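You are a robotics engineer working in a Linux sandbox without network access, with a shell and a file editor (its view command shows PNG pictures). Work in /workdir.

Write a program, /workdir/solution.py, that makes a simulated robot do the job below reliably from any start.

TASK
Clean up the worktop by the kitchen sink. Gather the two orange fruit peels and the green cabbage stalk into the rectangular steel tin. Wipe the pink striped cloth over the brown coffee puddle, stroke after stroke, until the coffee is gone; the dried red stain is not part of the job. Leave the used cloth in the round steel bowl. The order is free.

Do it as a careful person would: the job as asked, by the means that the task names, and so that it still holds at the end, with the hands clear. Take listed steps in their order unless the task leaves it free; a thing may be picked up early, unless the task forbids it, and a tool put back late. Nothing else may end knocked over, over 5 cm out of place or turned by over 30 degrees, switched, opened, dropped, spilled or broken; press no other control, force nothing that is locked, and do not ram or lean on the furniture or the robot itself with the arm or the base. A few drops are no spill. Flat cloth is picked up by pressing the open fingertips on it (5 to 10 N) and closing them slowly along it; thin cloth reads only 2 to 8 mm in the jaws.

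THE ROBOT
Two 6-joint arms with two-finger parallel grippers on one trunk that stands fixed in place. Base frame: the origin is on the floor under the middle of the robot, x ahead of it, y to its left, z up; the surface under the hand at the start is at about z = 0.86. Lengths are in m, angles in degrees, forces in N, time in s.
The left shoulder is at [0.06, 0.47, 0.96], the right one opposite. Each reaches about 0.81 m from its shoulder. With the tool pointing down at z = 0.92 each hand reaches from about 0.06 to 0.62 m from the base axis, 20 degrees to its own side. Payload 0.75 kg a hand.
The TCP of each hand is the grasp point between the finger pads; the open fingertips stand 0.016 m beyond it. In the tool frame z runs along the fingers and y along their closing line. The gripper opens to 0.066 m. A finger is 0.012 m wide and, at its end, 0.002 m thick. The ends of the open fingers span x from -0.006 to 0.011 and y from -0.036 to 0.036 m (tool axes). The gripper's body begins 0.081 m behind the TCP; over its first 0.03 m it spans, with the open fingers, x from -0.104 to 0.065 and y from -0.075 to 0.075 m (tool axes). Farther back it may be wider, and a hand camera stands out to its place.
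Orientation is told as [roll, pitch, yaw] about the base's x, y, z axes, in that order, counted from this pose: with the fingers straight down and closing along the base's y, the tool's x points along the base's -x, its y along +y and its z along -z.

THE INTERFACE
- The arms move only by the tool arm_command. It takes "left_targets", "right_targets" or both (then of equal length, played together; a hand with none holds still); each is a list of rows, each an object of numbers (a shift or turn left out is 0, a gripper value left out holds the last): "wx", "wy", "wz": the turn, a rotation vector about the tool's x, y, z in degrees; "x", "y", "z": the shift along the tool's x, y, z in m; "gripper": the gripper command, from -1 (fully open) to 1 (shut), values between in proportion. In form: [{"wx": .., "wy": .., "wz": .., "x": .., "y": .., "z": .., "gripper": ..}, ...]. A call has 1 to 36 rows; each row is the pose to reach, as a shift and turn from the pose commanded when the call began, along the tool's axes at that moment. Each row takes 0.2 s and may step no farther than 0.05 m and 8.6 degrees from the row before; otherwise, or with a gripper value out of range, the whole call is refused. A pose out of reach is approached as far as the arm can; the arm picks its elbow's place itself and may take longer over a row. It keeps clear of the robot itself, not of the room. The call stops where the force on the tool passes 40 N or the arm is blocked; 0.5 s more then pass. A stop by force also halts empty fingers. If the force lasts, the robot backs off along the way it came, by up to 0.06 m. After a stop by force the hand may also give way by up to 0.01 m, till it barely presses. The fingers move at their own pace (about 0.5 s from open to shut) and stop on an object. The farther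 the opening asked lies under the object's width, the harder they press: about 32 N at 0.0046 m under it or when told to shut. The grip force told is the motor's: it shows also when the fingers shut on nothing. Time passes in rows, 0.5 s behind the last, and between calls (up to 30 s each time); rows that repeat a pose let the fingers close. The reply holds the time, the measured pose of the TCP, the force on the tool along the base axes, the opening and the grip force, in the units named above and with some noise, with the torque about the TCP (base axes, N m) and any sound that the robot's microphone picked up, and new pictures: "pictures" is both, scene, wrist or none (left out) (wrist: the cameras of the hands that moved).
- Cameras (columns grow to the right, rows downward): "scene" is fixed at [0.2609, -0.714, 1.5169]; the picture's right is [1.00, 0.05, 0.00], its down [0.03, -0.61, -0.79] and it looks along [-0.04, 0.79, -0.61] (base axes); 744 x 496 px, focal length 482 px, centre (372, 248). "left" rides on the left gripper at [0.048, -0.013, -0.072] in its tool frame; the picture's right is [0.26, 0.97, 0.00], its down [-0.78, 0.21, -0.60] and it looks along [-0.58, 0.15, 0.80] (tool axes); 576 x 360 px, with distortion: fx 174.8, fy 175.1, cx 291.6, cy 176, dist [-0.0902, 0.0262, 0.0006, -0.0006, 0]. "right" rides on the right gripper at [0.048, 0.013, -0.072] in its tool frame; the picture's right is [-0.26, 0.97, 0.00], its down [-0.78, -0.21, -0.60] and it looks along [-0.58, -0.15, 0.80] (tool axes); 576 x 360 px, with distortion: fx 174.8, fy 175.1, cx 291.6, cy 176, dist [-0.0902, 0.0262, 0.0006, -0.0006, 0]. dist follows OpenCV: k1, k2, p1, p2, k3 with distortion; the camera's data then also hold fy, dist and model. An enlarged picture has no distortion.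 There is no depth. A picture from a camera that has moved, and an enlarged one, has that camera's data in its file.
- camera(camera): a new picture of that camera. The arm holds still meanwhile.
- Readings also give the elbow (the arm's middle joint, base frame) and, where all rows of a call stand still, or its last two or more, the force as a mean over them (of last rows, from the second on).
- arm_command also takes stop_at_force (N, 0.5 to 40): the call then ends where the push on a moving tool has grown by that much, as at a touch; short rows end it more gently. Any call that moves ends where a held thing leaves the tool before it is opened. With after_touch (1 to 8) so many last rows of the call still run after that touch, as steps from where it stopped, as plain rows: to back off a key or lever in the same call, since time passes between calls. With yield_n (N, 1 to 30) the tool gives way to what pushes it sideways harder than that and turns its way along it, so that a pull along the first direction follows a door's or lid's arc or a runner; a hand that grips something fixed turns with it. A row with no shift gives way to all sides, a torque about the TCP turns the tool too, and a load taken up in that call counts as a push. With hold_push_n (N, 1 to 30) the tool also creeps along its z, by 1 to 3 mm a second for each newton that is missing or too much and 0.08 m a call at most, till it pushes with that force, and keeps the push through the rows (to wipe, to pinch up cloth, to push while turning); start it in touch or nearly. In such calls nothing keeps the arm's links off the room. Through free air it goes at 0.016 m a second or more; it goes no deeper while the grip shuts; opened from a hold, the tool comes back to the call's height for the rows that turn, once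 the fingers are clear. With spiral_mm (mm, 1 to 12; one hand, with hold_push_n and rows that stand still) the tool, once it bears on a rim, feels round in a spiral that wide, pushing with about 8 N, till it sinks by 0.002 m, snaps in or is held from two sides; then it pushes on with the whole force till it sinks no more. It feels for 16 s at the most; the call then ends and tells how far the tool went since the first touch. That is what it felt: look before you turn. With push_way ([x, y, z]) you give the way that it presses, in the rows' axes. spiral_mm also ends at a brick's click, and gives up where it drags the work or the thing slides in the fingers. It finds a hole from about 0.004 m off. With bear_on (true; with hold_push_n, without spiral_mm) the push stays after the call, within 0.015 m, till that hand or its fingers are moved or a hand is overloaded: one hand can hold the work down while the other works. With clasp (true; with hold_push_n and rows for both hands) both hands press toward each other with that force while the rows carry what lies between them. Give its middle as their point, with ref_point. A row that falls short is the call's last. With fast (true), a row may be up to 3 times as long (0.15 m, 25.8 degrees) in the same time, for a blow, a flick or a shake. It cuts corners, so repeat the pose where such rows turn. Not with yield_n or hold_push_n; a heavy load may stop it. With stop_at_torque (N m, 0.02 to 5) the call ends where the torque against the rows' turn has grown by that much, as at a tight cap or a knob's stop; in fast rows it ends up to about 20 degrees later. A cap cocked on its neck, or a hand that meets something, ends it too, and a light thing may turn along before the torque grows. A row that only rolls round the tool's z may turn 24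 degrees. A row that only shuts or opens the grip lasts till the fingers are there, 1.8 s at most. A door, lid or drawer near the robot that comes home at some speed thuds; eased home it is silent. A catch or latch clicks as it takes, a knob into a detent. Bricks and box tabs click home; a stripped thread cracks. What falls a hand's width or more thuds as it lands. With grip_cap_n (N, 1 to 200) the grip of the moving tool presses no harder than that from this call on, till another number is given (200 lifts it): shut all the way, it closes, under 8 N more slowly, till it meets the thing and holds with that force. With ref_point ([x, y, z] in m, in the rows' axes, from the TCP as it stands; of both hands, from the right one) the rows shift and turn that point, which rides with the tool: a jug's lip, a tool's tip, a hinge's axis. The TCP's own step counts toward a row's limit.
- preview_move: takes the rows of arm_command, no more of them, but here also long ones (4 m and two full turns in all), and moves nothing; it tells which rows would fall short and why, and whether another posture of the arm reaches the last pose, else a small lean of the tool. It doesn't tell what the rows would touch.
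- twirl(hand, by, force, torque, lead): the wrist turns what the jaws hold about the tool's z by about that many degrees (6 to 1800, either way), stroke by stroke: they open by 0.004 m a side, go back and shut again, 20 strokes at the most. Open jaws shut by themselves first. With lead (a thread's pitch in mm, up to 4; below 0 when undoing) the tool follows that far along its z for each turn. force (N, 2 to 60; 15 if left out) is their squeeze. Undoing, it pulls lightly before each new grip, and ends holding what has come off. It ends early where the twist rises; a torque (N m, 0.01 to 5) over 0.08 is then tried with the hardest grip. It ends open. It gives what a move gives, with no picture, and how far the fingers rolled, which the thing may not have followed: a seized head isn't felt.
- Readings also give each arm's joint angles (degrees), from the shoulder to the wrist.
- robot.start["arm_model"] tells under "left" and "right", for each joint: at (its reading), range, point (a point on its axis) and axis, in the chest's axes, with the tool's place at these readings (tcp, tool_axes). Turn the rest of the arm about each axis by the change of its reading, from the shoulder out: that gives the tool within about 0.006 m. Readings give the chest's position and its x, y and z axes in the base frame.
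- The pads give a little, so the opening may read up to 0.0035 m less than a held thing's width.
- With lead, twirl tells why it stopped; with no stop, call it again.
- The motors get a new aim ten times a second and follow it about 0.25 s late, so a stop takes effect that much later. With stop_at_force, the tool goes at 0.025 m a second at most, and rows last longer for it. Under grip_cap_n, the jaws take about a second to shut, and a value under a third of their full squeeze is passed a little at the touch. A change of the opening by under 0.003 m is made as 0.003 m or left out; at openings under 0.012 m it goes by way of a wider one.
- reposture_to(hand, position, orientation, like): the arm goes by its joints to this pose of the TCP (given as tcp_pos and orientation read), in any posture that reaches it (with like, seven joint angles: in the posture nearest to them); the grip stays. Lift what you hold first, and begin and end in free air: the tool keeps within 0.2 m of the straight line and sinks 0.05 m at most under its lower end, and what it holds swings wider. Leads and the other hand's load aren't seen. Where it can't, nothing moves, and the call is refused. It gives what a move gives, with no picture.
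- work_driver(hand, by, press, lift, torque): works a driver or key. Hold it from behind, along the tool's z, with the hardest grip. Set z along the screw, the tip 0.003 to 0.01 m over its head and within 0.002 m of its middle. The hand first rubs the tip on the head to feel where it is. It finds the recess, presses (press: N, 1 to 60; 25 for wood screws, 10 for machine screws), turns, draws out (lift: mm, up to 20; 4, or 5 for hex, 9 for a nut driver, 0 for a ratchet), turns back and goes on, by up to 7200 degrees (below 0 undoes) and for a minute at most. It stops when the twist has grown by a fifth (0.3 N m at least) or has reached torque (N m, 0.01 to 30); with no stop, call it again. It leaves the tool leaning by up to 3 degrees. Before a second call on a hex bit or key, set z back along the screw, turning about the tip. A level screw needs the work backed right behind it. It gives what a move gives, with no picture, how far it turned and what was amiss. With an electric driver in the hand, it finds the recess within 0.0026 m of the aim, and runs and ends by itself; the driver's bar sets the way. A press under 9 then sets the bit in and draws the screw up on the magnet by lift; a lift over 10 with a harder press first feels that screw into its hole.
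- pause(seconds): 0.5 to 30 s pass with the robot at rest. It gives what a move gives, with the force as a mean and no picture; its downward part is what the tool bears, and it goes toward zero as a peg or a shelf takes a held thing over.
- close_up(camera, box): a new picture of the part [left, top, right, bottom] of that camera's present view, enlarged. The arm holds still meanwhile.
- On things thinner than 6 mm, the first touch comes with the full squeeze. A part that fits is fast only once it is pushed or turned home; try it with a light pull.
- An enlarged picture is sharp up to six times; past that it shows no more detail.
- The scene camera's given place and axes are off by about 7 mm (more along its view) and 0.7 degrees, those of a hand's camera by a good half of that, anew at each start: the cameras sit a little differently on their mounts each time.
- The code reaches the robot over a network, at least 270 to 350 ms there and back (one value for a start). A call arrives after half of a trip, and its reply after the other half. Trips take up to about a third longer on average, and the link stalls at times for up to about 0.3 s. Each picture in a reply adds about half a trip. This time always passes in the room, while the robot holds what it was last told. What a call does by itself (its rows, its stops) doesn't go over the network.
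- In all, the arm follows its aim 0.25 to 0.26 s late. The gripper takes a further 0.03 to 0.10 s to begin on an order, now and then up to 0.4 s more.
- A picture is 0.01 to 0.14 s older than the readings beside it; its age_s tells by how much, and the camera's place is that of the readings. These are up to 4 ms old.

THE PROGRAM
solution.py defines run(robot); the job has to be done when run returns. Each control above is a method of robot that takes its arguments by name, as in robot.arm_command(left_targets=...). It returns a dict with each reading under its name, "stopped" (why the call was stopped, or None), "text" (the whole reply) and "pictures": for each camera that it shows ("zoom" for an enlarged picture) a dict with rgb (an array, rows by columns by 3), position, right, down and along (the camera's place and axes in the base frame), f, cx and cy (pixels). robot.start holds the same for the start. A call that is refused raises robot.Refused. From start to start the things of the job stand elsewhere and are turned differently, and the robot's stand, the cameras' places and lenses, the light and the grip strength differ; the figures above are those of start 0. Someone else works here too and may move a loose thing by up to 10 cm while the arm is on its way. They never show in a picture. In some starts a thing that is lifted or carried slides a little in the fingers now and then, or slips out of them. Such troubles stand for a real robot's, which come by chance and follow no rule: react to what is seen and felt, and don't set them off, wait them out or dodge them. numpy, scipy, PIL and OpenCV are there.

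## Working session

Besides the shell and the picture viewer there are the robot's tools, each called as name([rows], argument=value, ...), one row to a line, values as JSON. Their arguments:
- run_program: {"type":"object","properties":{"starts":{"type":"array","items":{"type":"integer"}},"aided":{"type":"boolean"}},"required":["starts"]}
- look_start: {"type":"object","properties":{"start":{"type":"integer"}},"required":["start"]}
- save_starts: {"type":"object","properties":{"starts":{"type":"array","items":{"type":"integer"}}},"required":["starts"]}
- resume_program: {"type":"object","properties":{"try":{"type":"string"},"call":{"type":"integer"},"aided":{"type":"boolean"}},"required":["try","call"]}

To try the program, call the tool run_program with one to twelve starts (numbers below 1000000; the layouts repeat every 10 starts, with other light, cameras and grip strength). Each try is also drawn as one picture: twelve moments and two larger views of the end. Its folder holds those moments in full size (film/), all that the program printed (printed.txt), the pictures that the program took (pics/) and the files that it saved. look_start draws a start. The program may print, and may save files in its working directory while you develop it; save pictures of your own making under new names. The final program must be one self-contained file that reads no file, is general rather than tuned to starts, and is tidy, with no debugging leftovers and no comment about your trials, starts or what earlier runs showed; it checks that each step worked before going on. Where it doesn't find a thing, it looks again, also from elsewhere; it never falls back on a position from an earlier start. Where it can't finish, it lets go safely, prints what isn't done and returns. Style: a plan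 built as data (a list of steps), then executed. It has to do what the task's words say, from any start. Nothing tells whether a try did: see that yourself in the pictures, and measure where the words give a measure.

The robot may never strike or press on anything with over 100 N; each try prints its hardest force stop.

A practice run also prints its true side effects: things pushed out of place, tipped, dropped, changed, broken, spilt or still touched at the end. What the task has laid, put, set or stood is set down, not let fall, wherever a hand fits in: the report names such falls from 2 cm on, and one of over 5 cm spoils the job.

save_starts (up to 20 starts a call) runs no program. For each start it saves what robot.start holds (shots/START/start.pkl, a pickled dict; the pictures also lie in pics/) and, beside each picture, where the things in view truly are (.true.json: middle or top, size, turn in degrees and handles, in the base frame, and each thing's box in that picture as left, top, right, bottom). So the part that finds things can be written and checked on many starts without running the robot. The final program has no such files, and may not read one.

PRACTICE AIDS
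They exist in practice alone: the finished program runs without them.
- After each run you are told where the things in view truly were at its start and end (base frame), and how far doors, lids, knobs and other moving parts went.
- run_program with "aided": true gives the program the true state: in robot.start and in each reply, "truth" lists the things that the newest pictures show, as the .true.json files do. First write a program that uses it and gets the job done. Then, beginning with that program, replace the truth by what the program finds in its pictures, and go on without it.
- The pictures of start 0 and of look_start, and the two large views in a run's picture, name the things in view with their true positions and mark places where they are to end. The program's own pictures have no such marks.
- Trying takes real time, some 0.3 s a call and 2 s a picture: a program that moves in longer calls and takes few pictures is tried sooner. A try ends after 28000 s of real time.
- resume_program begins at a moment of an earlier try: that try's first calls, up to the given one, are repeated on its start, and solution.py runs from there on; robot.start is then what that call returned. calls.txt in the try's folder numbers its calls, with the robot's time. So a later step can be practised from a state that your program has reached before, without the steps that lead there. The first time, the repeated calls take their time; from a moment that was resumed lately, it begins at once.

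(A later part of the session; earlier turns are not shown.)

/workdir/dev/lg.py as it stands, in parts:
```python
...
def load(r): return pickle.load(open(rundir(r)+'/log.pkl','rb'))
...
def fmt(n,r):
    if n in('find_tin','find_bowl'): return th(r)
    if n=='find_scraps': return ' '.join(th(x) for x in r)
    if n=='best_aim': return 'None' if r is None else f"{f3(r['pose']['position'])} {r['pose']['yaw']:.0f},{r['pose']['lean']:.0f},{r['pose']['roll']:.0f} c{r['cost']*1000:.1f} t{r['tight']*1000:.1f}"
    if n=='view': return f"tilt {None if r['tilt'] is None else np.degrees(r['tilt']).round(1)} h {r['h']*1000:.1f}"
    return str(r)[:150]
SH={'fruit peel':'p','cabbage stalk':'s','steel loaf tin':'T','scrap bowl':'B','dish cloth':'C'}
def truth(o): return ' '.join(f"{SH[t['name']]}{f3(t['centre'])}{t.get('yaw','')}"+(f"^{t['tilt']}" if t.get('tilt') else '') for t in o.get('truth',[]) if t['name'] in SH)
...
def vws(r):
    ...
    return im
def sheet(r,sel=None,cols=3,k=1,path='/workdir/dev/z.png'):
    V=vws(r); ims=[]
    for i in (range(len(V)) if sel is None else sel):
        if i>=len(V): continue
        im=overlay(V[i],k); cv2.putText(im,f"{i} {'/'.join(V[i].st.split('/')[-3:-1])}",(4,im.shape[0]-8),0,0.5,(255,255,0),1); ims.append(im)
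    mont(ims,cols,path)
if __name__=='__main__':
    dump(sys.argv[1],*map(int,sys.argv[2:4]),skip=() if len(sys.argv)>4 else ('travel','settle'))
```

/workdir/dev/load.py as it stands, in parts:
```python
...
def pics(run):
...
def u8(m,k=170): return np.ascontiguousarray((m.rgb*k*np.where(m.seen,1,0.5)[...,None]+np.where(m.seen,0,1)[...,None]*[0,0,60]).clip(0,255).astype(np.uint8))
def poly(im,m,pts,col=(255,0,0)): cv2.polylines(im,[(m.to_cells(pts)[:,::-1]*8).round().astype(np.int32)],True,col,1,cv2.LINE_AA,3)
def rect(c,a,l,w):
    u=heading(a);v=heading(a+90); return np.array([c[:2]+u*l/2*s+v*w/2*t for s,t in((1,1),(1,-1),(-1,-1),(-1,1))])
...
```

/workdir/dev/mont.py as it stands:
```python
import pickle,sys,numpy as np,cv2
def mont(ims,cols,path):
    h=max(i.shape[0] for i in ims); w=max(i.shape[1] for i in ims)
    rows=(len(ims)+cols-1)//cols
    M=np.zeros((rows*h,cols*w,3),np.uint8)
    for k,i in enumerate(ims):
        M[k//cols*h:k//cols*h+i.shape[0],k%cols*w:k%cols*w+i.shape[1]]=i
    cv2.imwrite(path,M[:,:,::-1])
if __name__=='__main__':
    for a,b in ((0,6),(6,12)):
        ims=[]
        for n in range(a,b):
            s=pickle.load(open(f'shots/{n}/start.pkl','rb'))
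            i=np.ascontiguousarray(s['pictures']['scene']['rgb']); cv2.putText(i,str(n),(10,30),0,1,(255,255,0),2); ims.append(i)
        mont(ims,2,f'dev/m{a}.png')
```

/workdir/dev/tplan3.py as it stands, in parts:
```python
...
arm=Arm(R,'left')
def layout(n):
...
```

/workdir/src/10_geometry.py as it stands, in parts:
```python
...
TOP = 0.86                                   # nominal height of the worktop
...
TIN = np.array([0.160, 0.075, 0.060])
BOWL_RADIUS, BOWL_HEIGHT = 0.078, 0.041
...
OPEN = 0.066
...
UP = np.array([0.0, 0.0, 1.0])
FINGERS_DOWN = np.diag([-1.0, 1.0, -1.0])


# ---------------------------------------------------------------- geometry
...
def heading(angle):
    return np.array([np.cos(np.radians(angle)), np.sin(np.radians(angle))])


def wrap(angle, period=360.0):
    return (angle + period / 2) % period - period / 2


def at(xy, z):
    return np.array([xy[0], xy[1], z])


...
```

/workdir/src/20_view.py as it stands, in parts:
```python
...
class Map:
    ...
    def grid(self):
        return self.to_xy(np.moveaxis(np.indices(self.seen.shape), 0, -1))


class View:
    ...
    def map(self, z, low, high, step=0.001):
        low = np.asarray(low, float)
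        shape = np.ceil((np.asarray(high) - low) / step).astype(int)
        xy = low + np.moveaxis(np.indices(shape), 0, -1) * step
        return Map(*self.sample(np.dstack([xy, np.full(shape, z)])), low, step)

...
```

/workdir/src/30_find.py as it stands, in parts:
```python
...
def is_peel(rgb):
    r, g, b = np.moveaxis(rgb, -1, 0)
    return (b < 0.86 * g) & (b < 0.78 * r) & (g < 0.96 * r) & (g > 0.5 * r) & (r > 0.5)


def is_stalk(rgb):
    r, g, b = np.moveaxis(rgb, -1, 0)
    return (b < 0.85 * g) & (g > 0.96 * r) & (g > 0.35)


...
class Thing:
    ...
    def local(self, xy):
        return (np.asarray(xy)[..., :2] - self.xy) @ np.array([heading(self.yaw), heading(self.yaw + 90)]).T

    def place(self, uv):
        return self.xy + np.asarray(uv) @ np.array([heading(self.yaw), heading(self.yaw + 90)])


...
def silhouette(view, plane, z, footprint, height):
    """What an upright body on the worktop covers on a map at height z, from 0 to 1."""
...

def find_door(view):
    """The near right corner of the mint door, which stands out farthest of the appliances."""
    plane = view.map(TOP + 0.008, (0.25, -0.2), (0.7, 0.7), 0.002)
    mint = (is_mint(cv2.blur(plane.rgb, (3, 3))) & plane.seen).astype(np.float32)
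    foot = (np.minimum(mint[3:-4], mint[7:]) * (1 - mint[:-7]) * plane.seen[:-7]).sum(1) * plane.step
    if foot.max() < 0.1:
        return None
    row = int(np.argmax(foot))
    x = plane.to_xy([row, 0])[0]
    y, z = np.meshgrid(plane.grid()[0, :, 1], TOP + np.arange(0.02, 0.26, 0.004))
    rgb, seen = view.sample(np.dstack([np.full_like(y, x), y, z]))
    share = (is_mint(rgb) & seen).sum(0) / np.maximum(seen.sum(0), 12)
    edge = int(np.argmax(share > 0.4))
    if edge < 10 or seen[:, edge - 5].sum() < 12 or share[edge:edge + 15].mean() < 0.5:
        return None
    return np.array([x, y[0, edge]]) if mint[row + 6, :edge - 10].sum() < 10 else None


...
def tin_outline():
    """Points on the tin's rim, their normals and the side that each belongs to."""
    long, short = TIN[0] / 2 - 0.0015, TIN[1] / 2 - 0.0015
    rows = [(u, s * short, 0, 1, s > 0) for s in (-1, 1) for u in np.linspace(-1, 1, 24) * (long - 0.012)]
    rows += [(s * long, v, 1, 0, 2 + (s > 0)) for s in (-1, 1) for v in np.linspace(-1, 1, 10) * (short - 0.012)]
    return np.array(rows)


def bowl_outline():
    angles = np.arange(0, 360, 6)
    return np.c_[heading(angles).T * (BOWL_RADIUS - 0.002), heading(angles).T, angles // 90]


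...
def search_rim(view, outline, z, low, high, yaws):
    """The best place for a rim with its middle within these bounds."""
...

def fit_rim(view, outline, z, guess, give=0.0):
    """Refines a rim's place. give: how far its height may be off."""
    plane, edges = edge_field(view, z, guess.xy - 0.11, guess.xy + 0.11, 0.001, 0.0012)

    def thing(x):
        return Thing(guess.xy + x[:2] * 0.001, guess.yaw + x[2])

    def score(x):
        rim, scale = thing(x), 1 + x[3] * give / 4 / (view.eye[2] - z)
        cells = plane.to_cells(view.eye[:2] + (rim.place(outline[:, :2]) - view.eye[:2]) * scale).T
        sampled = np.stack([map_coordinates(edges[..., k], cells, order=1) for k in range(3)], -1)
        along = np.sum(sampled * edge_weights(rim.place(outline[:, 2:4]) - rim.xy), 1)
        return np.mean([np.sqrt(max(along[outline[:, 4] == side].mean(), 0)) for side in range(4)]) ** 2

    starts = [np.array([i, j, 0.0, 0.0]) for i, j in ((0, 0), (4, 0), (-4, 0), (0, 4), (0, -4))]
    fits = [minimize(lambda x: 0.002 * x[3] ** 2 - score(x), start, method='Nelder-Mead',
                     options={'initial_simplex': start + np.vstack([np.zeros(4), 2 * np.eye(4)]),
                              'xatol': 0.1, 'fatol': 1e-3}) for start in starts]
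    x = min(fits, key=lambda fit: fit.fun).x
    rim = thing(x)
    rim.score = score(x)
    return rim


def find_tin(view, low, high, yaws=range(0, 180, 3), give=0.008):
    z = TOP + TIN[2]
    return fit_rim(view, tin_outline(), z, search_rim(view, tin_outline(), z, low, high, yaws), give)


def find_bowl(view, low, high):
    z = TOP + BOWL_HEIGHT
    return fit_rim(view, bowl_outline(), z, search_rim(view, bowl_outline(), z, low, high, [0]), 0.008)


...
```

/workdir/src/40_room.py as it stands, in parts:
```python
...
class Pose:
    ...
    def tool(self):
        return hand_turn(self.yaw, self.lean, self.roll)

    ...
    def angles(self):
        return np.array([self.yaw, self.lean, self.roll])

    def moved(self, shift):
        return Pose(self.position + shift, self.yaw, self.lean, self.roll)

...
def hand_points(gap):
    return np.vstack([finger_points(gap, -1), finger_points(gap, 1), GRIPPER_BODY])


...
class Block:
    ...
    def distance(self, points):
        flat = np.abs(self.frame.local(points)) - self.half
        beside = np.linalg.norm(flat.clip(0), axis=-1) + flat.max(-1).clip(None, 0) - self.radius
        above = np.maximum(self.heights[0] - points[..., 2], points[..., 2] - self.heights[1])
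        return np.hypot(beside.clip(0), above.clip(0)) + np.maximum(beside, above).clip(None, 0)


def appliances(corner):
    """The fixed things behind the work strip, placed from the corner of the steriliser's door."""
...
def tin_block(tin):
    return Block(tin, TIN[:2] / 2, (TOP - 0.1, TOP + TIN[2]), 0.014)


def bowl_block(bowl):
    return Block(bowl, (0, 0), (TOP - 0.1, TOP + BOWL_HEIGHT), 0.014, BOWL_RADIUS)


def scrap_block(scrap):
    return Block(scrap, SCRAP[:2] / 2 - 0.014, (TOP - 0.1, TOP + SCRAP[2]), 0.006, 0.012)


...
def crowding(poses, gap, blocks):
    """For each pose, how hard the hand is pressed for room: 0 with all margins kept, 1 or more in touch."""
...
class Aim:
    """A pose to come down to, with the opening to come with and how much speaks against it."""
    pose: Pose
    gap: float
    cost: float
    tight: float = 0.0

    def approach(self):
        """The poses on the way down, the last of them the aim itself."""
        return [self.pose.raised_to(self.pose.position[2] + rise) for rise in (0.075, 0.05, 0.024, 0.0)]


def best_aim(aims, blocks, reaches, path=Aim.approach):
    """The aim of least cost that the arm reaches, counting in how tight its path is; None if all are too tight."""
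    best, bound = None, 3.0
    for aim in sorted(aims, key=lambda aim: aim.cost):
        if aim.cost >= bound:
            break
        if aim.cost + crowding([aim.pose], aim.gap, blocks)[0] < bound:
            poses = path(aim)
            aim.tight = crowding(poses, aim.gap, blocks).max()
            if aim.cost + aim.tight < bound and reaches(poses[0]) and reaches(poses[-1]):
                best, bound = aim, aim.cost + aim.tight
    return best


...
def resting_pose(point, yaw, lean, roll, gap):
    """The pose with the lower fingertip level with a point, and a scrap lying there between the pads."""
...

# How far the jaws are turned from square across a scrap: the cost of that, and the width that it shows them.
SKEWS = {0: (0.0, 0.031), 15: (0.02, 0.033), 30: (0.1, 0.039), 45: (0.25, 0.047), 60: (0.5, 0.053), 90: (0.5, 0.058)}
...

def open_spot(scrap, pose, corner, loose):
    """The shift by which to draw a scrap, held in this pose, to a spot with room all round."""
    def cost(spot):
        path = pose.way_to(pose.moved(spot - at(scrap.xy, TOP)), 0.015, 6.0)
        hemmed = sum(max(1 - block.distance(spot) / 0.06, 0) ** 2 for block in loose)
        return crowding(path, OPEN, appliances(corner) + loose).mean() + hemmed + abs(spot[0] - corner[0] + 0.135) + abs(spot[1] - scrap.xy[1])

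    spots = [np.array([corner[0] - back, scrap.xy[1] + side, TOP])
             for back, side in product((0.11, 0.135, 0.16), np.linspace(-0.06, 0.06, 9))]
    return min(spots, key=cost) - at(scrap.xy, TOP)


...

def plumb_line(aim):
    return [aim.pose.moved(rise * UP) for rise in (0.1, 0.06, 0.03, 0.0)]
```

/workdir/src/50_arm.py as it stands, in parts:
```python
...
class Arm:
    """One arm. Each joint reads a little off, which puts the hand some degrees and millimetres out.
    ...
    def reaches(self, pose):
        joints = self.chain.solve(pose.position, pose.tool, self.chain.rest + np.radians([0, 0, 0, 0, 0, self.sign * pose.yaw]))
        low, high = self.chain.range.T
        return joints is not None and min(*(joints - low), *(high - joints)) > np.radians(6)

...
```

```bash
cd /workdir && cat > dev/t3.py <<'E'
import sys; sys.path.insert(0,'/workdir/dev')
from tplan3 import *
def mk(scrap,skew,lean,roll,aside,along):
    a=abs(wrap(skew,180)); ks=list(SKEWS)
    penalty=np.interp(a,ks,[SKEWS[k][0] for k in ks]); width=np.interp(a,ks,[SKEWS[k][1] for k in ks])
    spare=max((OPEN-width)/2-0.007,0); aside=float(np.clip(aside,-spare,spare))
    lim=0.012*max(1-a/45,0); along=float(np.clip(along,-lim,lim))
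    lean=float(np.clip(lean,-48,38))
    yaw=scrap.yaw+skew
    gap=min(width+0.016+2*abs(aside),OPEN)
    pose=resting_pose(at(scrap.xy+aside*heading(yaw+90)+along*heading(yaw),TOP),yaw,lean,roll,gap)
    upper=((gap+width)/2+abs(aside))*np.sin(np.radians(abs(roll)))
    cost=penalty+0.06*(lean/40)**2+0.25*(upper/0.01)**3+3*abs(aside)+0.001*abs(roll)+6*abs(along)
    return Aim(pose,gap,cost),(aside,along)
for n in map(int,sys.argv[1:]):
    corner,S,tin,bowl=layout(n); s=S[-1]
    B=appliances(corner)+[tin_block(tin),bowl_block(bowl)]
    def tot(x):
        g=mk(s,*(x*[1,1,1,.001,.001]))[0]; return g.cost+crowding(g.approach()[1:],g.gap,B).max()
    out=[]
    for yaw in range(-210,106,15):
        c=min(([yaw-s.yaw,l,r,0,0] for l in(-45,-30,-15,0,15,25,35) for r in(-8,0,8)),key=lambda x:tot(np.array(x,float)))
        c=np.array(c,float)
        if tot(c)>2.2: continue
        f=minimize(tot,c,method='Nelder-Mead',options={'initial_simplex':c+np.vstack([np.zeros(5),np.diag([6,5,4,4,6])]),'xatol':.3,'fatol':.003})
        out.append((f.fun,f.x))
    print('L',n); seen=[]
    for v,x in sorted(out,key=lambda o:o[0])[:9]:
        if any(abs(x[0]-y)<6 for y in seen): continue
        seen.append(x[0])
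        g,aa=mk(s,*(x*[1,1,1,.001,.001])); p=g.approach()
        H=hand_points(g.gap); P=np.vstack([H@q.tool.T+q.position for q in p[1:]])
        print(f"  {v:.2f} skew {wrap(x[0],180):.0f} {g.pose.angles.round(0)} aside/along {np.round(np.array(aa)*1000)} c{g.cost:.2f} gap{g.gap:.3f}",[int(arm.reaches(q)) for q in p],*[n+f'{int(1000*d.min())}' for n,d in zip(('door','handle','dryer','lid','gap','tin','bowl'),(b.distance(P) for b in B)) if d.min()<0.018])
E
time python dev/t3.py 8 4 3 2 0
```

```text
L 8
  0.41 skew 44 [-143.   23.   -4.] aside/along [3. 0.] c0.29 gap0.066 [1, 1, 1, 1] door15 bowl11
  0.48 skew -7 [-14. -46.  -9.] aside/along [ -0. -10.] c0.21 gap0.048 [1, 1, 1, 1] handle11 tin15 bowl11
  0.48 skew -7 [-194.   38.    7.] aside/along [-0. 10.] c0.16 gap0.048 [1, 1, 1, 1] handle11 bowl10
  0.77 skew 72 [-115.   23.    3.] aside/along [0. 0.] c0.53 gap0.066 [0, 0, 1, 1] door14 handle16 bowl10
  0.79 skew 29 [-158.   23.    6.] aside/along [6. 4.] c0.24 gap0.066 [1, 1, 1, 1] door16 handle16 bowl4
  0.81 skew 18 [ 11. -22.  12.] aside/along [0. 7.] c0.29 gap0.050 [1, 1, 1, 1] handle14 gap6 bowl5
L 4
  0.75 skew -38 [-152.   38.    5.] aside/along [-0.  2.] c0.28 gap0.060 [1, 1, 1, 1] handle7 bowl12
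  0.87 skew -36 [ 30. -48.  -6.] aside/along [ 5. -2.] c0.34 gap0.066 [1, 1, 1, 1] handle7 bowl12
  1.08 skew -78 [-12. -43.   9.] aside/along [0. 0.] c0.82 gap0.066 [1, 1, 1, 1] handle10 bowl13
  1.47 skew -80 [-194.   36.  -11.] aside/along [0. 0.] c0.92 gap0.066 [1, 1, 1, 1] handle5 bowl16
L 3
  0.33 skew -0 [ 95. -21. -14.] aside/along [-0. -2.] c0.26 gap0.047 [0, 0, 0, 0] door17 bowl13
  0.50 skew 3 [-82.  20.  16.] aside/along [-0.  3.] c0.36 gap0.047 [0, 0, 0, 0] handle14 bowl13
  0.67 skew -17 [-102.   23.    5.] aside/along [-3.  8.] c0.13 gap0.057 [0, 0, 0, 0] handle7 bowl9
  0.72 skew 73 [-12. -36.   7.] aside/along [0. 0.] c0.65 gap0.066 [1, 1, 1, 1] handle17 tin12 bowl17
L 2
  0.14 skew 27 [-123.   22.    1.] aside/along [-0.  1.] c0.11 gap0.054 [1, 1, 1, 1] bowl12
  0.83 skew 15 [ 45. -29.   8.] aside/along [-10.  -5.] c0.25 gap0.066 [0, 1, 1, 1] door14 handle17 bowl5
  0.90 skew -54 [-204.   34.   -3.] aside/along [-1. -0.] c0.45 gap0.066 [1, 1, 1, 1] handle11 tin10 bowl8
L 0
  0.30 skew 37 [-26. -39.   4.] aside/along [-4. -2.] c0.27 gap0.066 [1, 1, 1, 1] tin13
  0.30 skew 30 [-213.   37.   -6.] aside/along [7. 4.] c0.26 gap0.066 [1, 1, 1, 1] handle17 tin13
  0.34 skew -20 [ 97. -23. -11.] aside/along [ 0. -4.] c0.24 gap0.051 [1, 1, 1, 1] door16 bowl12
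  0.52 skew -22 [-85.  21.  14.] aside/along [-0.  1.] c0.38 gap0.052 [1, 1, 1, 1] handle14 bowl12
real	0m19.387s
user	0m19.406s
sys	0m0.127s
```

```bash
cd /workdir && cat > dev/tinset.py <<'E'
import sys,os; sys.path.insert(0,'/workdir/dev')
from load import *
import lg
def tinset(runs):
    out=[]
    for r in runs:
        V=lg.vws(r); corner=None; T=None
        for i,v in enumerate(V):
            for n,x in v.notes:
                if n=='find_door' and x is not None: corner=x
            for t in v.o.get('truth',[]):
                if t['name']=='steel loaf tin': T=Thing(np.array(t['centre'][:2]),t['yaw']+90)
            if v.d['side']=='left' and any(n=='find_tin' for n,_ in v.notes) and T is not None:
                v.tag=f'{r[4:]}/{i}'; v.corner=corner; v.tin=T; v.hover='deposit' in v.st; out.append(v)
    return out
RUNS=['011_start4','011_start3','012_start32','012_start33','012_start38']
if __name__=='__main__':
    V=[v for v in tinset(RUNS) if v.hover]; print(len(V)); ims=[]
    for v in V:
        m=v.map(TOP+TIN[2],v.tin.xy-0.11,v.tin.xy+0.11); im=u8(m); poly(im,m,rect(v.tin.xy,v.tin.yaw,0.16,0.075))
        cv2.putText(im,v.tag,(2,12),0,0.4,(255,255,0),1); ims.append(im)
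    mont(ims,8,'/workdir/dev/z.png')
E
python dev/tinset.py
```

```text
39
```

View /workdir/dev/z.png

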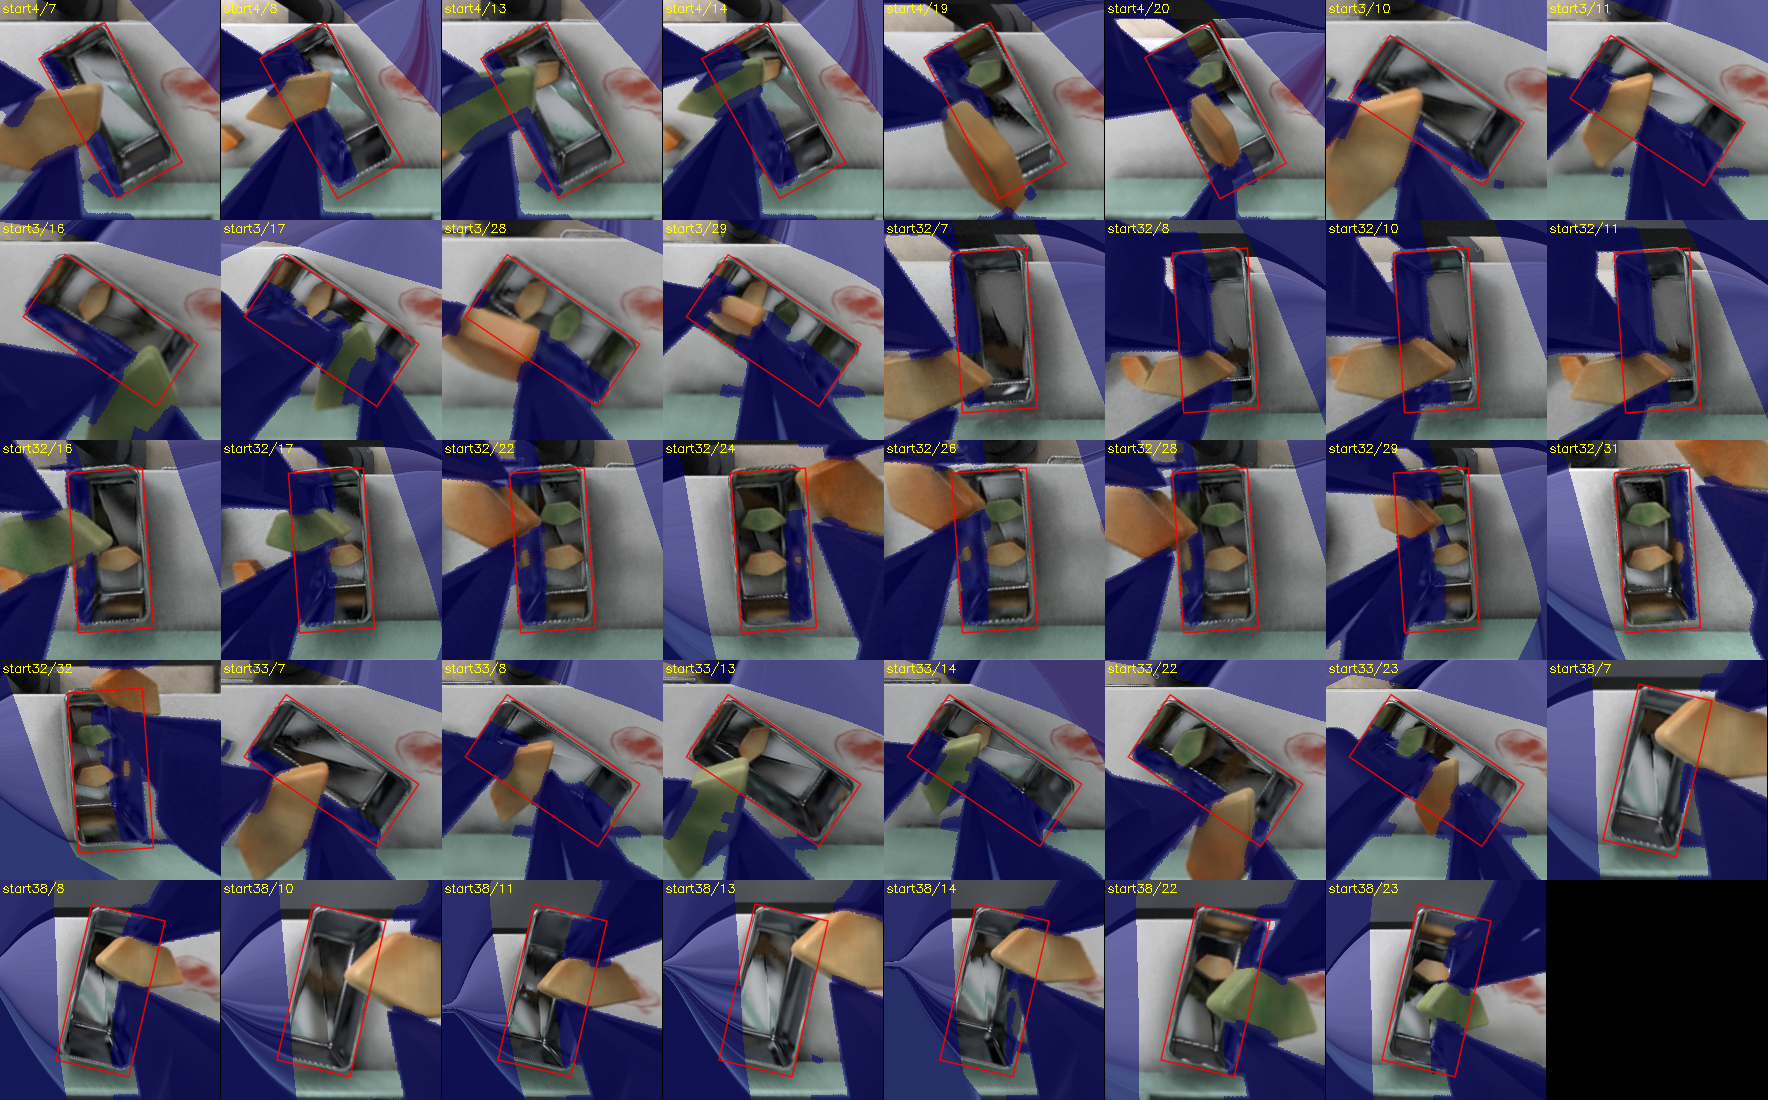

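```bash
cd /workdir && cat > dev/t4.py <<'E'
import sys; sys.path.insert(0,'/workdir/dev')
from tinset import *
V=[v for v in tinset(RUNS) if v.hover]
def stats(view,tin,corner):
    z=TOP+TIN[2]
    plane=view.map(z,tin.xy-0.13,tin.xy+0.13,0.002)
    ground=view.eye[:2]+(plane.grid()-view.eye[:2])*(view.eye[2]-TOP)/(view.eye[2]-z)
    ok=plane.seen&(ground[...,0]>corner[0]-0.195)&(plane.grid()[...,0]<corner[0]-0.008)
    rgb=cv2.blur(plane.rgb,(2,2))
    ok&=~(is_peel(rgb)|is_stalk(rgb))
    dark=rgb.max(2)<0.36
    box=np.array([(1,1),(1,-1),(-1,-1),(-1,1)])
    grown=lambda d: silhouette(view,plane,z,tin.place(box*(TIN[:2]/2+d)),TIN[2])>0.5
    ring=grown(0.03)&~grown(0.008)&ok
    inside=np.all(np.abs(tin.local(plane.grid()))<TIN[:2]/2-0.006,-1)&plane.seen
    bright=(rgb.min(2)>0.62)&inside
    return np.sum(ring&dark)*4, np.sum(inside&dark)/max(inside.sum(),1), bright.sum()/max(inside.sum(),1)
rng=np.random.default_rng(0)
for v in V:
    t=Thing(v.tin.xy-[0.002,0.001],v.tin.yaw)
    s=stats(v,t,v.corner)
    M=[]
    for d in (0.02,0.035,0.06,0.09):
        r=[stats(v,Thing(t.xy+d*heading(a),t.yaw),v.corner) for a in (0,60,90,120,180,240,270,300)]
        M.append(''.join('x' if (a>120 or b<0.15) else '.' for a,b,c in r))
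    print(v.tag,'%d %.2f %.2f'%s,*M)
E
python dev/t4.py
```

```text
start4/7 0 0.32 0.35 xx...... xxxxxxxx xxxxxxxx xxxxxxxx
start4/8 0 0.30 0.23 ........ xx..xxxx xxxxxxxx xxxx.xxx
start4/13 0 0.31 0.25 ........ xxxxxxxx xxxxxxxx xxxxxxxx
start4/14 0 0.28 0.14 ........ xxxxxxxx xxxxxxxx xxxxxxxx
start4/19 108 0.29 0.14 ....xxx. xx.xxxxx xxxx.xxx xxxxxxxx
start4/20 0 0.23 0.16 x.xx.xxx xxxxxxxx xxxxxxxx xxxx.xxx
start3/10 0 0.44 0.20 .x...xx. xxxxxxxx xxxxxxxx xxxxxxxx
start3/11 0 0.21 0.38 x...xxxx xxxxxxxx x.xxxxxx xxxxxxxx
start3/16 184 0.33 0.08 .xx..xx. xxx.xxxx xxxxxxxx xxxxxxxx
start3/17 0 0.29 0.16 ..xxx... xxxxxxxx x.xxxxxx xxxxxxxx
start3/28 0 0.23 0.21 .x...x.. xxxxxxxx xxxxxxxx xxxxxxxx
start3/29 0 0.27 0.16 ...xxx.. xxxxxxxx xxxxxxxx xxxxxxxx
start32/7 44 0.53 0.01 ....x... xxxxxxxx xxxxxxxx xxxxxxxx
start32/8 0 0.34 0.01 ....x.xx xx..xxxx xxxxxxxx .xxx.xxx
start32/10 0 0.22 0.00 xx...xxx xxxxxxxx xxxxxxxx .xxxxxxx
start32/11 0 0.31 0.00 ....x..x xx.xxxxx .xxxxxxx .xxx.xxx
start32/16 156 0.43 0.00 x...xxxx xxxxxxxx xxxxxxxx xxxxxxxx
start32/17 8 0.36 0.03 ....xxxx xxxxxxxx xxxxxxxx .xxx.xxx
start32/22 16 0.38 0.00 ........ xxxxxxxx xxxxxxxx xxxx.xxx
start32/24 0 0.58 0.00 ..xx..x. xxxxxxxx xxxxxxxx xxxxxxxx
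start32/26 0 0.22 0.07 x...x.x. xxxxxxxx xxxxxxxx .xxx.xxx
start32/28 44 0.45 0.00 ..xxx... xxxxxxxx xxxxxxxx xxxxxxxx
start32/29 80 0.26 0.03 ....xxxx x...xxxx xxxxxxxx xxxx.xxx
start32/31 0 0.36 0.05 ..xx.... xxxxxxxx xxxxxxxx xxxxxxxx
start32/32 0 0.33 0.04 ...xx... xxxxxx.. xxxxxxxx xxx.xxxx
start33/7 0 0.48 0.14 .x...xx. xxxxxxxx xxxxxxxx xxxxxxxx
start33/8 0 0.32 0.25 x....x.x xxx.xxxx xxxxxxxx xxxxxxxx
start33/13 0 0.53 0.16 .x.xxxx. xxxxxxxx xxxxxxxx xxxxxxxx
start33/14 52 0.36 0.14 .x.x.xx. xxxxxxxx xxxxxxxx x.xxxxxx
start33/22 0 0.51 0.08 .....xx. xxxxxxxx x.xxxxxx xxxxxxxx
start33/23 0 0.30 0.19 x.....xx xxxx.xxx xxxxxxxx xxxxxxxx
start38/7 0 0.28 0.30 .....xx. .xxxxxxx xxxxxxxx xxxxxxxx
start38/8 0 0.31 0.23 .xx..... .xxxx... xxxxxxxx xxxxxxxx
start38/10 8 0.46 0.16 ....xxxx xxxxxxxx xxxxxxxx xxxxxxxx
start38/11 0 0.45 0.10 ....x... .xxxxxx. xxxxxxxx xxxxxxxx
start38/13 24 0.27 0.31 .....xxx x.xxxxxx xxxxxxxx xxxxxxxx
start38/14 0 0.35 0.23 ........ xxxxxxxx xxxxxxxx .xxxxxxx
start38/22 0 0.38 0.15 ....x... xxxxxxx. xxxxxxxx xxxxxxxx
start38/23 0 0.29 0.19 .xxx.... .xxxx... xxxx.xxx xxxxxxxx
```

```bash
cd /workdir && python - <<'E'
s=open('src/30_find.py').read()
s=s.replace('''def find_tin(view, low, high, yaws=range(0, 180, 3), give=0.008):
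    z = TOP + TIN[2]
    return fit_rim(view, tin_outline(), z, search_rim(view, tin_outline(), z, low, high, yaws), give)


def find_bowl(view, low, high):
    z = TOP + BOWL_HEIGHT
    return fit_rim(view, bowl_outline(), z, search_rim(view, bowl_outline(), z, low, high, [0]), 0.008)
''','''def find_tin(view, low, high):
    z = TOP + TIN[2]
    return fit_rim(view, tin_outline(), z, search_rim(view, tin_outline(), z, low, high, range(0, 180, 3)))


def find_bowl(view, low, high):
    z = TOP + BOWL_HEIGHT
    return fit_rim(view, bowl_outline(), z, search_rim(view, bowl_outline(), z, low, high, [0]))


def tin_stands_at(view, tin, corner):
    """Whether a view from close above shows dark steel within the tin's rim and none on the worktop around it."""
    z = TOP + TIN[2]
    plane = view.map(z, tin.xy - 0.13, tin.xy + 0.13, 0.002)
    dark, x = cv2.blur(plane.rgb, (2, 2)).max(2) < 0.36, plane.grid()[..., 0]
    ground = view.eye[0] + (x - view.eye[0]) * (view.eye[2] - TOP) / (view.eye[2] - z)
    near, far = (silhouette(view, plane, z, tin.place(CORNERS * (TIN[:2] / 2 + rim)), TIN[2]) > 0.5
                 for rim in (0.008, 0.03))
    around = far & ~near & plane.seen & (ground > corner[0] - 0.195) & (x < corner[0] - 0.008)
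    within = np.all(np.abs(tin.local(plane.grid())) < TIN[:2] / 2 - 0.006, -1) & plane.seen
    return np.sum(dark & around) * plane.step ** 2 < 2e-4 and np.sum(dark & within) > 0.14 * within.sum()
''')
s=s.replace('''def fit_rim(view, outline, z, guess, give=0.0):
    """Refines a rim's place. give: how far its height may be off."""''','''def fit_rim(view, outline, z, guess):
    """Refines a rim's place, allowing for its height being some millimetres off."""''')
s=s.replace("1 + x[3] * give / 4 / (view.eye[2] - z)","1 + x[3] * 0.002 / (view.eye[2] - z)")
open('src/30_find.py','w').write(s)

s=open('src/10_geometry.py').read()
s=s.replace("FINGERS_DOWN = np.diag([-1.0, 1.0, -1.0])\n","FINGERS_DOWN = np.diag([-1.0, 1.0, -1.0])\nCORNERS = np.array([(1, 1), (1, -1), (-1, -1), (-1, 1)])\n")
open('src/10_geometry.py','w').write(s)

s=open('src/40_room.py').read()
a=s.index('# How far the jaws are turned from square'); b=s.index('def open_spot')
s=s[:a]+'''def grasp(scrap, skew, lean, roll, aside, along):
    """A way to take a scrap. Best is upright, squarely across it and by its middle. In a tight place the hand
    may lean and roll, take it askew (degrees), stand aside so that one finger draws it to the other,
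    or take it somewhat along its length (millimetres)."""
    askew, skews = abs(wrap(skew, 180)), (0, 15, 30, 45, 60, 90)
    width = np.interp(askew, skews, (0.031, 0.033, 0.039, 0.047, 0.053, 0.058))
    most_aside, most_along = max((OPEN - width) / 2 - 0.007, 0), 0.012 * max(1 - askew / 45, 0)
    aside, along = np.clip(aside / 1000, -most_aside, most_aside), np.clip(along / 1000, -most_along, most_along)
    yaw, lean = scrap.yaw + skew, np.clip(lean, -46, 37)
    gap = round(min(width + 0.018 + 2 * abs(aside), OPEN), 3)
    point = at(scrap.xy + aside * heading(yaw + 90) + along * heading(yaw), TOP)
    upper_tip = ((gap + width) / 2 + abs(aside)) * np.sin(np.radians(abs(roll)))
    cost = (np.interp(askew, skews, (0.0, 0.03, 0.12, 0.3, 0.6, 0.6)) + 0.06 * (lean / 40) ** 2
            + 0.25 * (upper_tip / 0.01) ** 3 + 0.001 * abs(roll) + 3 * abs(aside) + 6 * abs(along)
            + 0.01 * abs(yaw + 20) / 180)
    return Aim(resting_pose(point, yaw, lean, roll, gap), gap, cost)


def best_grasp(scrap, blocks, arm):
    """The best way to take a scrap: sought roughly at each yaw of the hand, then finely from the best of these."""
    def weighed(knobs):
        aim = grasp(scrap, *knobs)
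        poses = aim.approach()
        aim.tight = crowding(poses, aim.gap, blocks).max()
        if aim.cost + aim.tight > 3 or not (arm.reaches(poses[0]) and arm.reaches(poses[-1])):
            aim.cost += 9
        return aim

    def badness(knobs):
        return weighed(knobs).badness

    leans = list(product((0, -15, 15, -28, 26, -44, 35), (0, -8, 8)))
    rough = [min((np.array([skew, lean, roll, 0.0, 0.0]) for lean, roll in leans), key=badness)
             for skew in range(-360, 361, 15) if arm.yaw_range[0] <= scrap.yaw + skew <= arm.yaw_range[1]]
    rough.sort(key=badness)
    if badness(rough[0]) < 0.02:
        return weighed(rough[0])
    steps = np.vstack([np.zeros(5), np.diag([6, 5, 4, 4, 6])])
    fine = [minimize(badness, knobs, method='Nelder-Mead',
                     options={'initial_simplex': knobs + steps, 'xatol': 0.5, 'fatol': 0.005}) for knobs in rough[:8]]
    return weighed(min(fine, key=lambda fit: fit.fun).x)


'''+s[b:]
s=s.replace('''    tight: float = 0.0

    def approach''','''    tight: float = 0.0

    @property
    def badness(self):
        return self.cost + self.tight

    def approach''')
s=s.replace('''def best_aim(aims, blocks, reaches, path=Aim.approach):
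    """The aim of least cost that the arm reaches, counting in how tight its path is; None if all are too tight."""''','''def plumb_line(aim):
    return [aim.pose.moved(rise * UP) for rise in (0.1, 0.06, 0.03, 0.0)]


def best_aim(aims, blocks, arm):
    """The best of the aims that the arm can come straight down to; None if all are too tight."""''')
s=s.replace('''            poses = path(aim)
            aim.tight = crowding(poses, aim.gap, blocks).max()
            if aim.cost + aim.tight < bound and reaches(poses[0]) and reaches(poses[-1]):
                best, bound = aim, aim.cost + aim.tight''','''            poses = plumb_line(aim)
            aim.tight = crowding(poses, aim.gap, blocks).max()
            if aim.badness < bound and arm.reaches(poses[0]) and arm.reaches(poses[-1]):
                best, bound = aim, aim.badness''')
s=s.replace('''

def plumb_line(aim):
    return [aim.pose.moved(rise * UP) for rise in (0.1, 0.06, 0.03, 0.0)]


''','\n\n@@KEEP@@',1)
s=s.replace('''

def plumb_line(aim):
    return [aim.pose.moved(rise * UP) for rise in (0.1, 0.06, 0.03, 0.0)]
''','')
s=s.replace('@@KEEP@@','''def plumb_line(aim):
    return [aim.pose.moved(rise * UP) for rise in (0.1, 0.06, 0.03, 0.0)]


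''')
open('src/40_room.py','w').write(s)
E
cat > dev/tplan3.py <<'E'
import sys; sys.path.insert(0,'/workdir/dev')
from load import *
class R: start=pickle.load(open('/workdir/shots/0/start.pkl','rb'))
arm=Arm(R,'left')
def layout(n):
    T={}
    P=next(pics(f'006_start{20+n}'))
    for t in P[4]['truth']: T.setdefault(t['name'],[]).append(t)
    piv=np.array(T['steriliser door'][0]['pivot']); corner=piv[:2]-[0,0.33]
    S=[Thing(np.array(t['centre'][:2]),t['yaw']) for k in('fruit peel','cabbage stalk') for t in T[k]]
    t=T['steel loaf tin'][0]; tin=Thing(np.array(t['centre'][:2]),t['yaw']+90)
    bowl=Thing(np.array(T['scrap bowl'][0]['centre'][:2]))
    S.sort(key=lambda s:s.xy[0]); return corner,S,tin,bowl
def show(s,B):
    t0=time.time(); g=best_grasp(s,B,arm); t0=time.time()-t0
    H=hand_points(g.gap); P=np.vstack([H@p.tool.T+p.position for p in g.approach()])
    return ' '.join([f"skew {wrap(g.pose.yaw-s.yaw,180):.0f} {g.pose.angles.round(0)} c{g.cost:.2f} t{g.tight:.2f} gap {g.gap:.3f} {t0:.1f}s",*[n+f'{int(1000*d.min())}' for n,d in zip(('door','handle','dryer','lid','gap','tin','bowl','s','s'),(b.distance(P) for b in B)) if d.min()<0.016]])
if __name__=='__main__':
  for n in range(10):
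    corner,S,tin,bowl=layout(n)
    f=lambda t:f"({(t.xy-corner)[0]*1000:.0f},{(t.xy-corner)[1]*1000:.0f}){wrap(t.yaw,180):.0f}"
    B=appliances(corner)+[tin_block(tin),bowl_block(bowl)]
    print(n,corner.round(3),*[f(s) for s in S],'tin',f(tin),'bowl',f(bowl))
    for k in range(3): print('     ',show(S[k],B+[scrap_block(s) for s in S[k+1:]]))
E
python dev/tplan3.py
```

```text
0 [0.459 0.115] (-185,-10)74 (-125,-11)-90 (-56,-1)-63 tin (-85,153)-44 bowl (-119,-145)0
      skew 0 [-106.    0.    0.] c0.00 t0.00 gap 0.049 1.8s s10
      skew 0 [-90.   0.   0.] c0.00 t0.00 gap 0.049 1.6s
      skew 36 [-27. -45.   5.] c0.32 t0.01 gap 0.066 4.7s tin13
1 [0.509 0.065] (-180,-16)-90 (-118,-8)88 (-70,-16)-90 tin (-115,191)65 bowl (-119,-145)0
      skew 0 [-90.   0.   0.] c0.00 t0.00 gap 0.049 2.0s s14
      skew -3 [-95.  17.   6.] c0.05 t0.00 gap 0.050 4.1s s5
      skew -5 [ 85. -11.  -8.] c0.08 t0.01 gap 0.050 5.0s
2 [0.459 0.115] (-180,-16)-90 (-125,-11)-90 (-57,-24)30 tin (-118,107)4 bowl (-119,-145)0
      skew 0 [-90.   0.   0.] c0.00 t0.00 gap 0.049 1.7s s7
      skew 0 [-90.   0.   0.] c0.00 t0.00 gap 0.049 1.5s s9
      skew 30 [-120.   21.    1.] c0.17 t0.01 gap 0.059 4.3s bowl13
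3 [0.509 0.065] (-183,-9)-58 (-125,-11)-90 (-51,-3)-85 tin (-111,146)57 bowl (-88,-151)0
      skew 0 [-58.   0.   0.] c0.00 t0.00 gap 0.049 1.9s s8
      skew 0 [-90.   0.   0.] c0.00 t0.00 gap 0.049 1.7s
      skew -11 [ 84. -16. -15.] c0.56 t0.10 gap 0.057 4.9s
4 [0.459 0.115] (-189,3)77 (-125,-11)-90 (-39,7)66 tin (-108,172)29 bowl (-122,-153)0
      skew 0 [-103.    0.    0.] c0.00 t0.00 gap 0.049 1.8s s15
      skew 0 [-90.   0.   0.] c0.00 t0.00 gap 0.049 1.7s
      skew -38 [-152.   37.    5.] c0.31 t0.54 gap 0.064 3.9s handle6 bowl12
5 [0.409 0.115] (-180,-16)-90 (-125,-11)-90 (-57,-16)-90 tin (-139,70)-1 bowl (-119,-145)0
      skew 0 [-90.   0.   0.] c0.00 t0.00 gap 0.049 1.7s s7
      skew 0 [-90.   0.   0.] c0.00 t0.00 gap 0.049 1.3s
      skew -16 [-106.   22.    3.] c0.14 t0.03 gap 0.066 3.7s bowl12
6 [0.459 0.065] (-180,-16)-90 (-125,-11)-90 (-58,-22)-31 tin (-111,181)-49 bowl (-100,-151)0
      skew 0 [-90.   0.   0.] c0.00 t0.00 gap 0.049 2.1s s7
      skew 0 [-90.   0.   0.] c0.00 t0.00 gap 0.049 1.8s s9
      skew 15 [-196.   35.   -0.] c0.09 t0.00 gap 0.051 4.8s bowl15
7 [0.409 0.065] (-133,78)44 (-125,-11)-90 (-61,9)-21 tin (-101,213)-63 bowl (-119,-145)0
      skew 0 [44.  0.  0.] c0.00 t0.00 gap 0.049 1.8s
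      skew 0 [-90.   0.   0.] c0.00 t0.00 gap 0.049 1.7s s7
      skew -7 [-28. -36.   4.] c0.12 t0.01 gap 0.066 5.4s
8 [0.409 0.065] (-180,-16)-90 (-119,1)16 (-33,-32)-7 tin (-105,132)-13 bowl (-119,-145)0
      skew 0 [-90.  17.   4.] c0.03 t0.00 gap 0.050 5.3s bowl14 s5
      skew 0 [-164.   15.    0.] c0.02 t0.00 gap 0.049 1.6s bowl14
      skew 44 [-143.   23.   -4.] c0.34 t0.13 gap 0.066 4.4s door15 bowl10
9 [0.459 0.165] (-180,-16)-90 (-157,78)-37 (-47,78)48 tin (-84,212)55 bowl (-119,-145)0
      skew 0 [-90.   0.   0.] c0.00 t0.00 gap 0.049 2.0s
      skew 0 [-37.   0.   0.] c0.00 t0.00 gap 0.049 1.7s
      skew -30 [ 18. -46.   2.] c0.23 t0.08 gap 0.058 4.0s tin14
```

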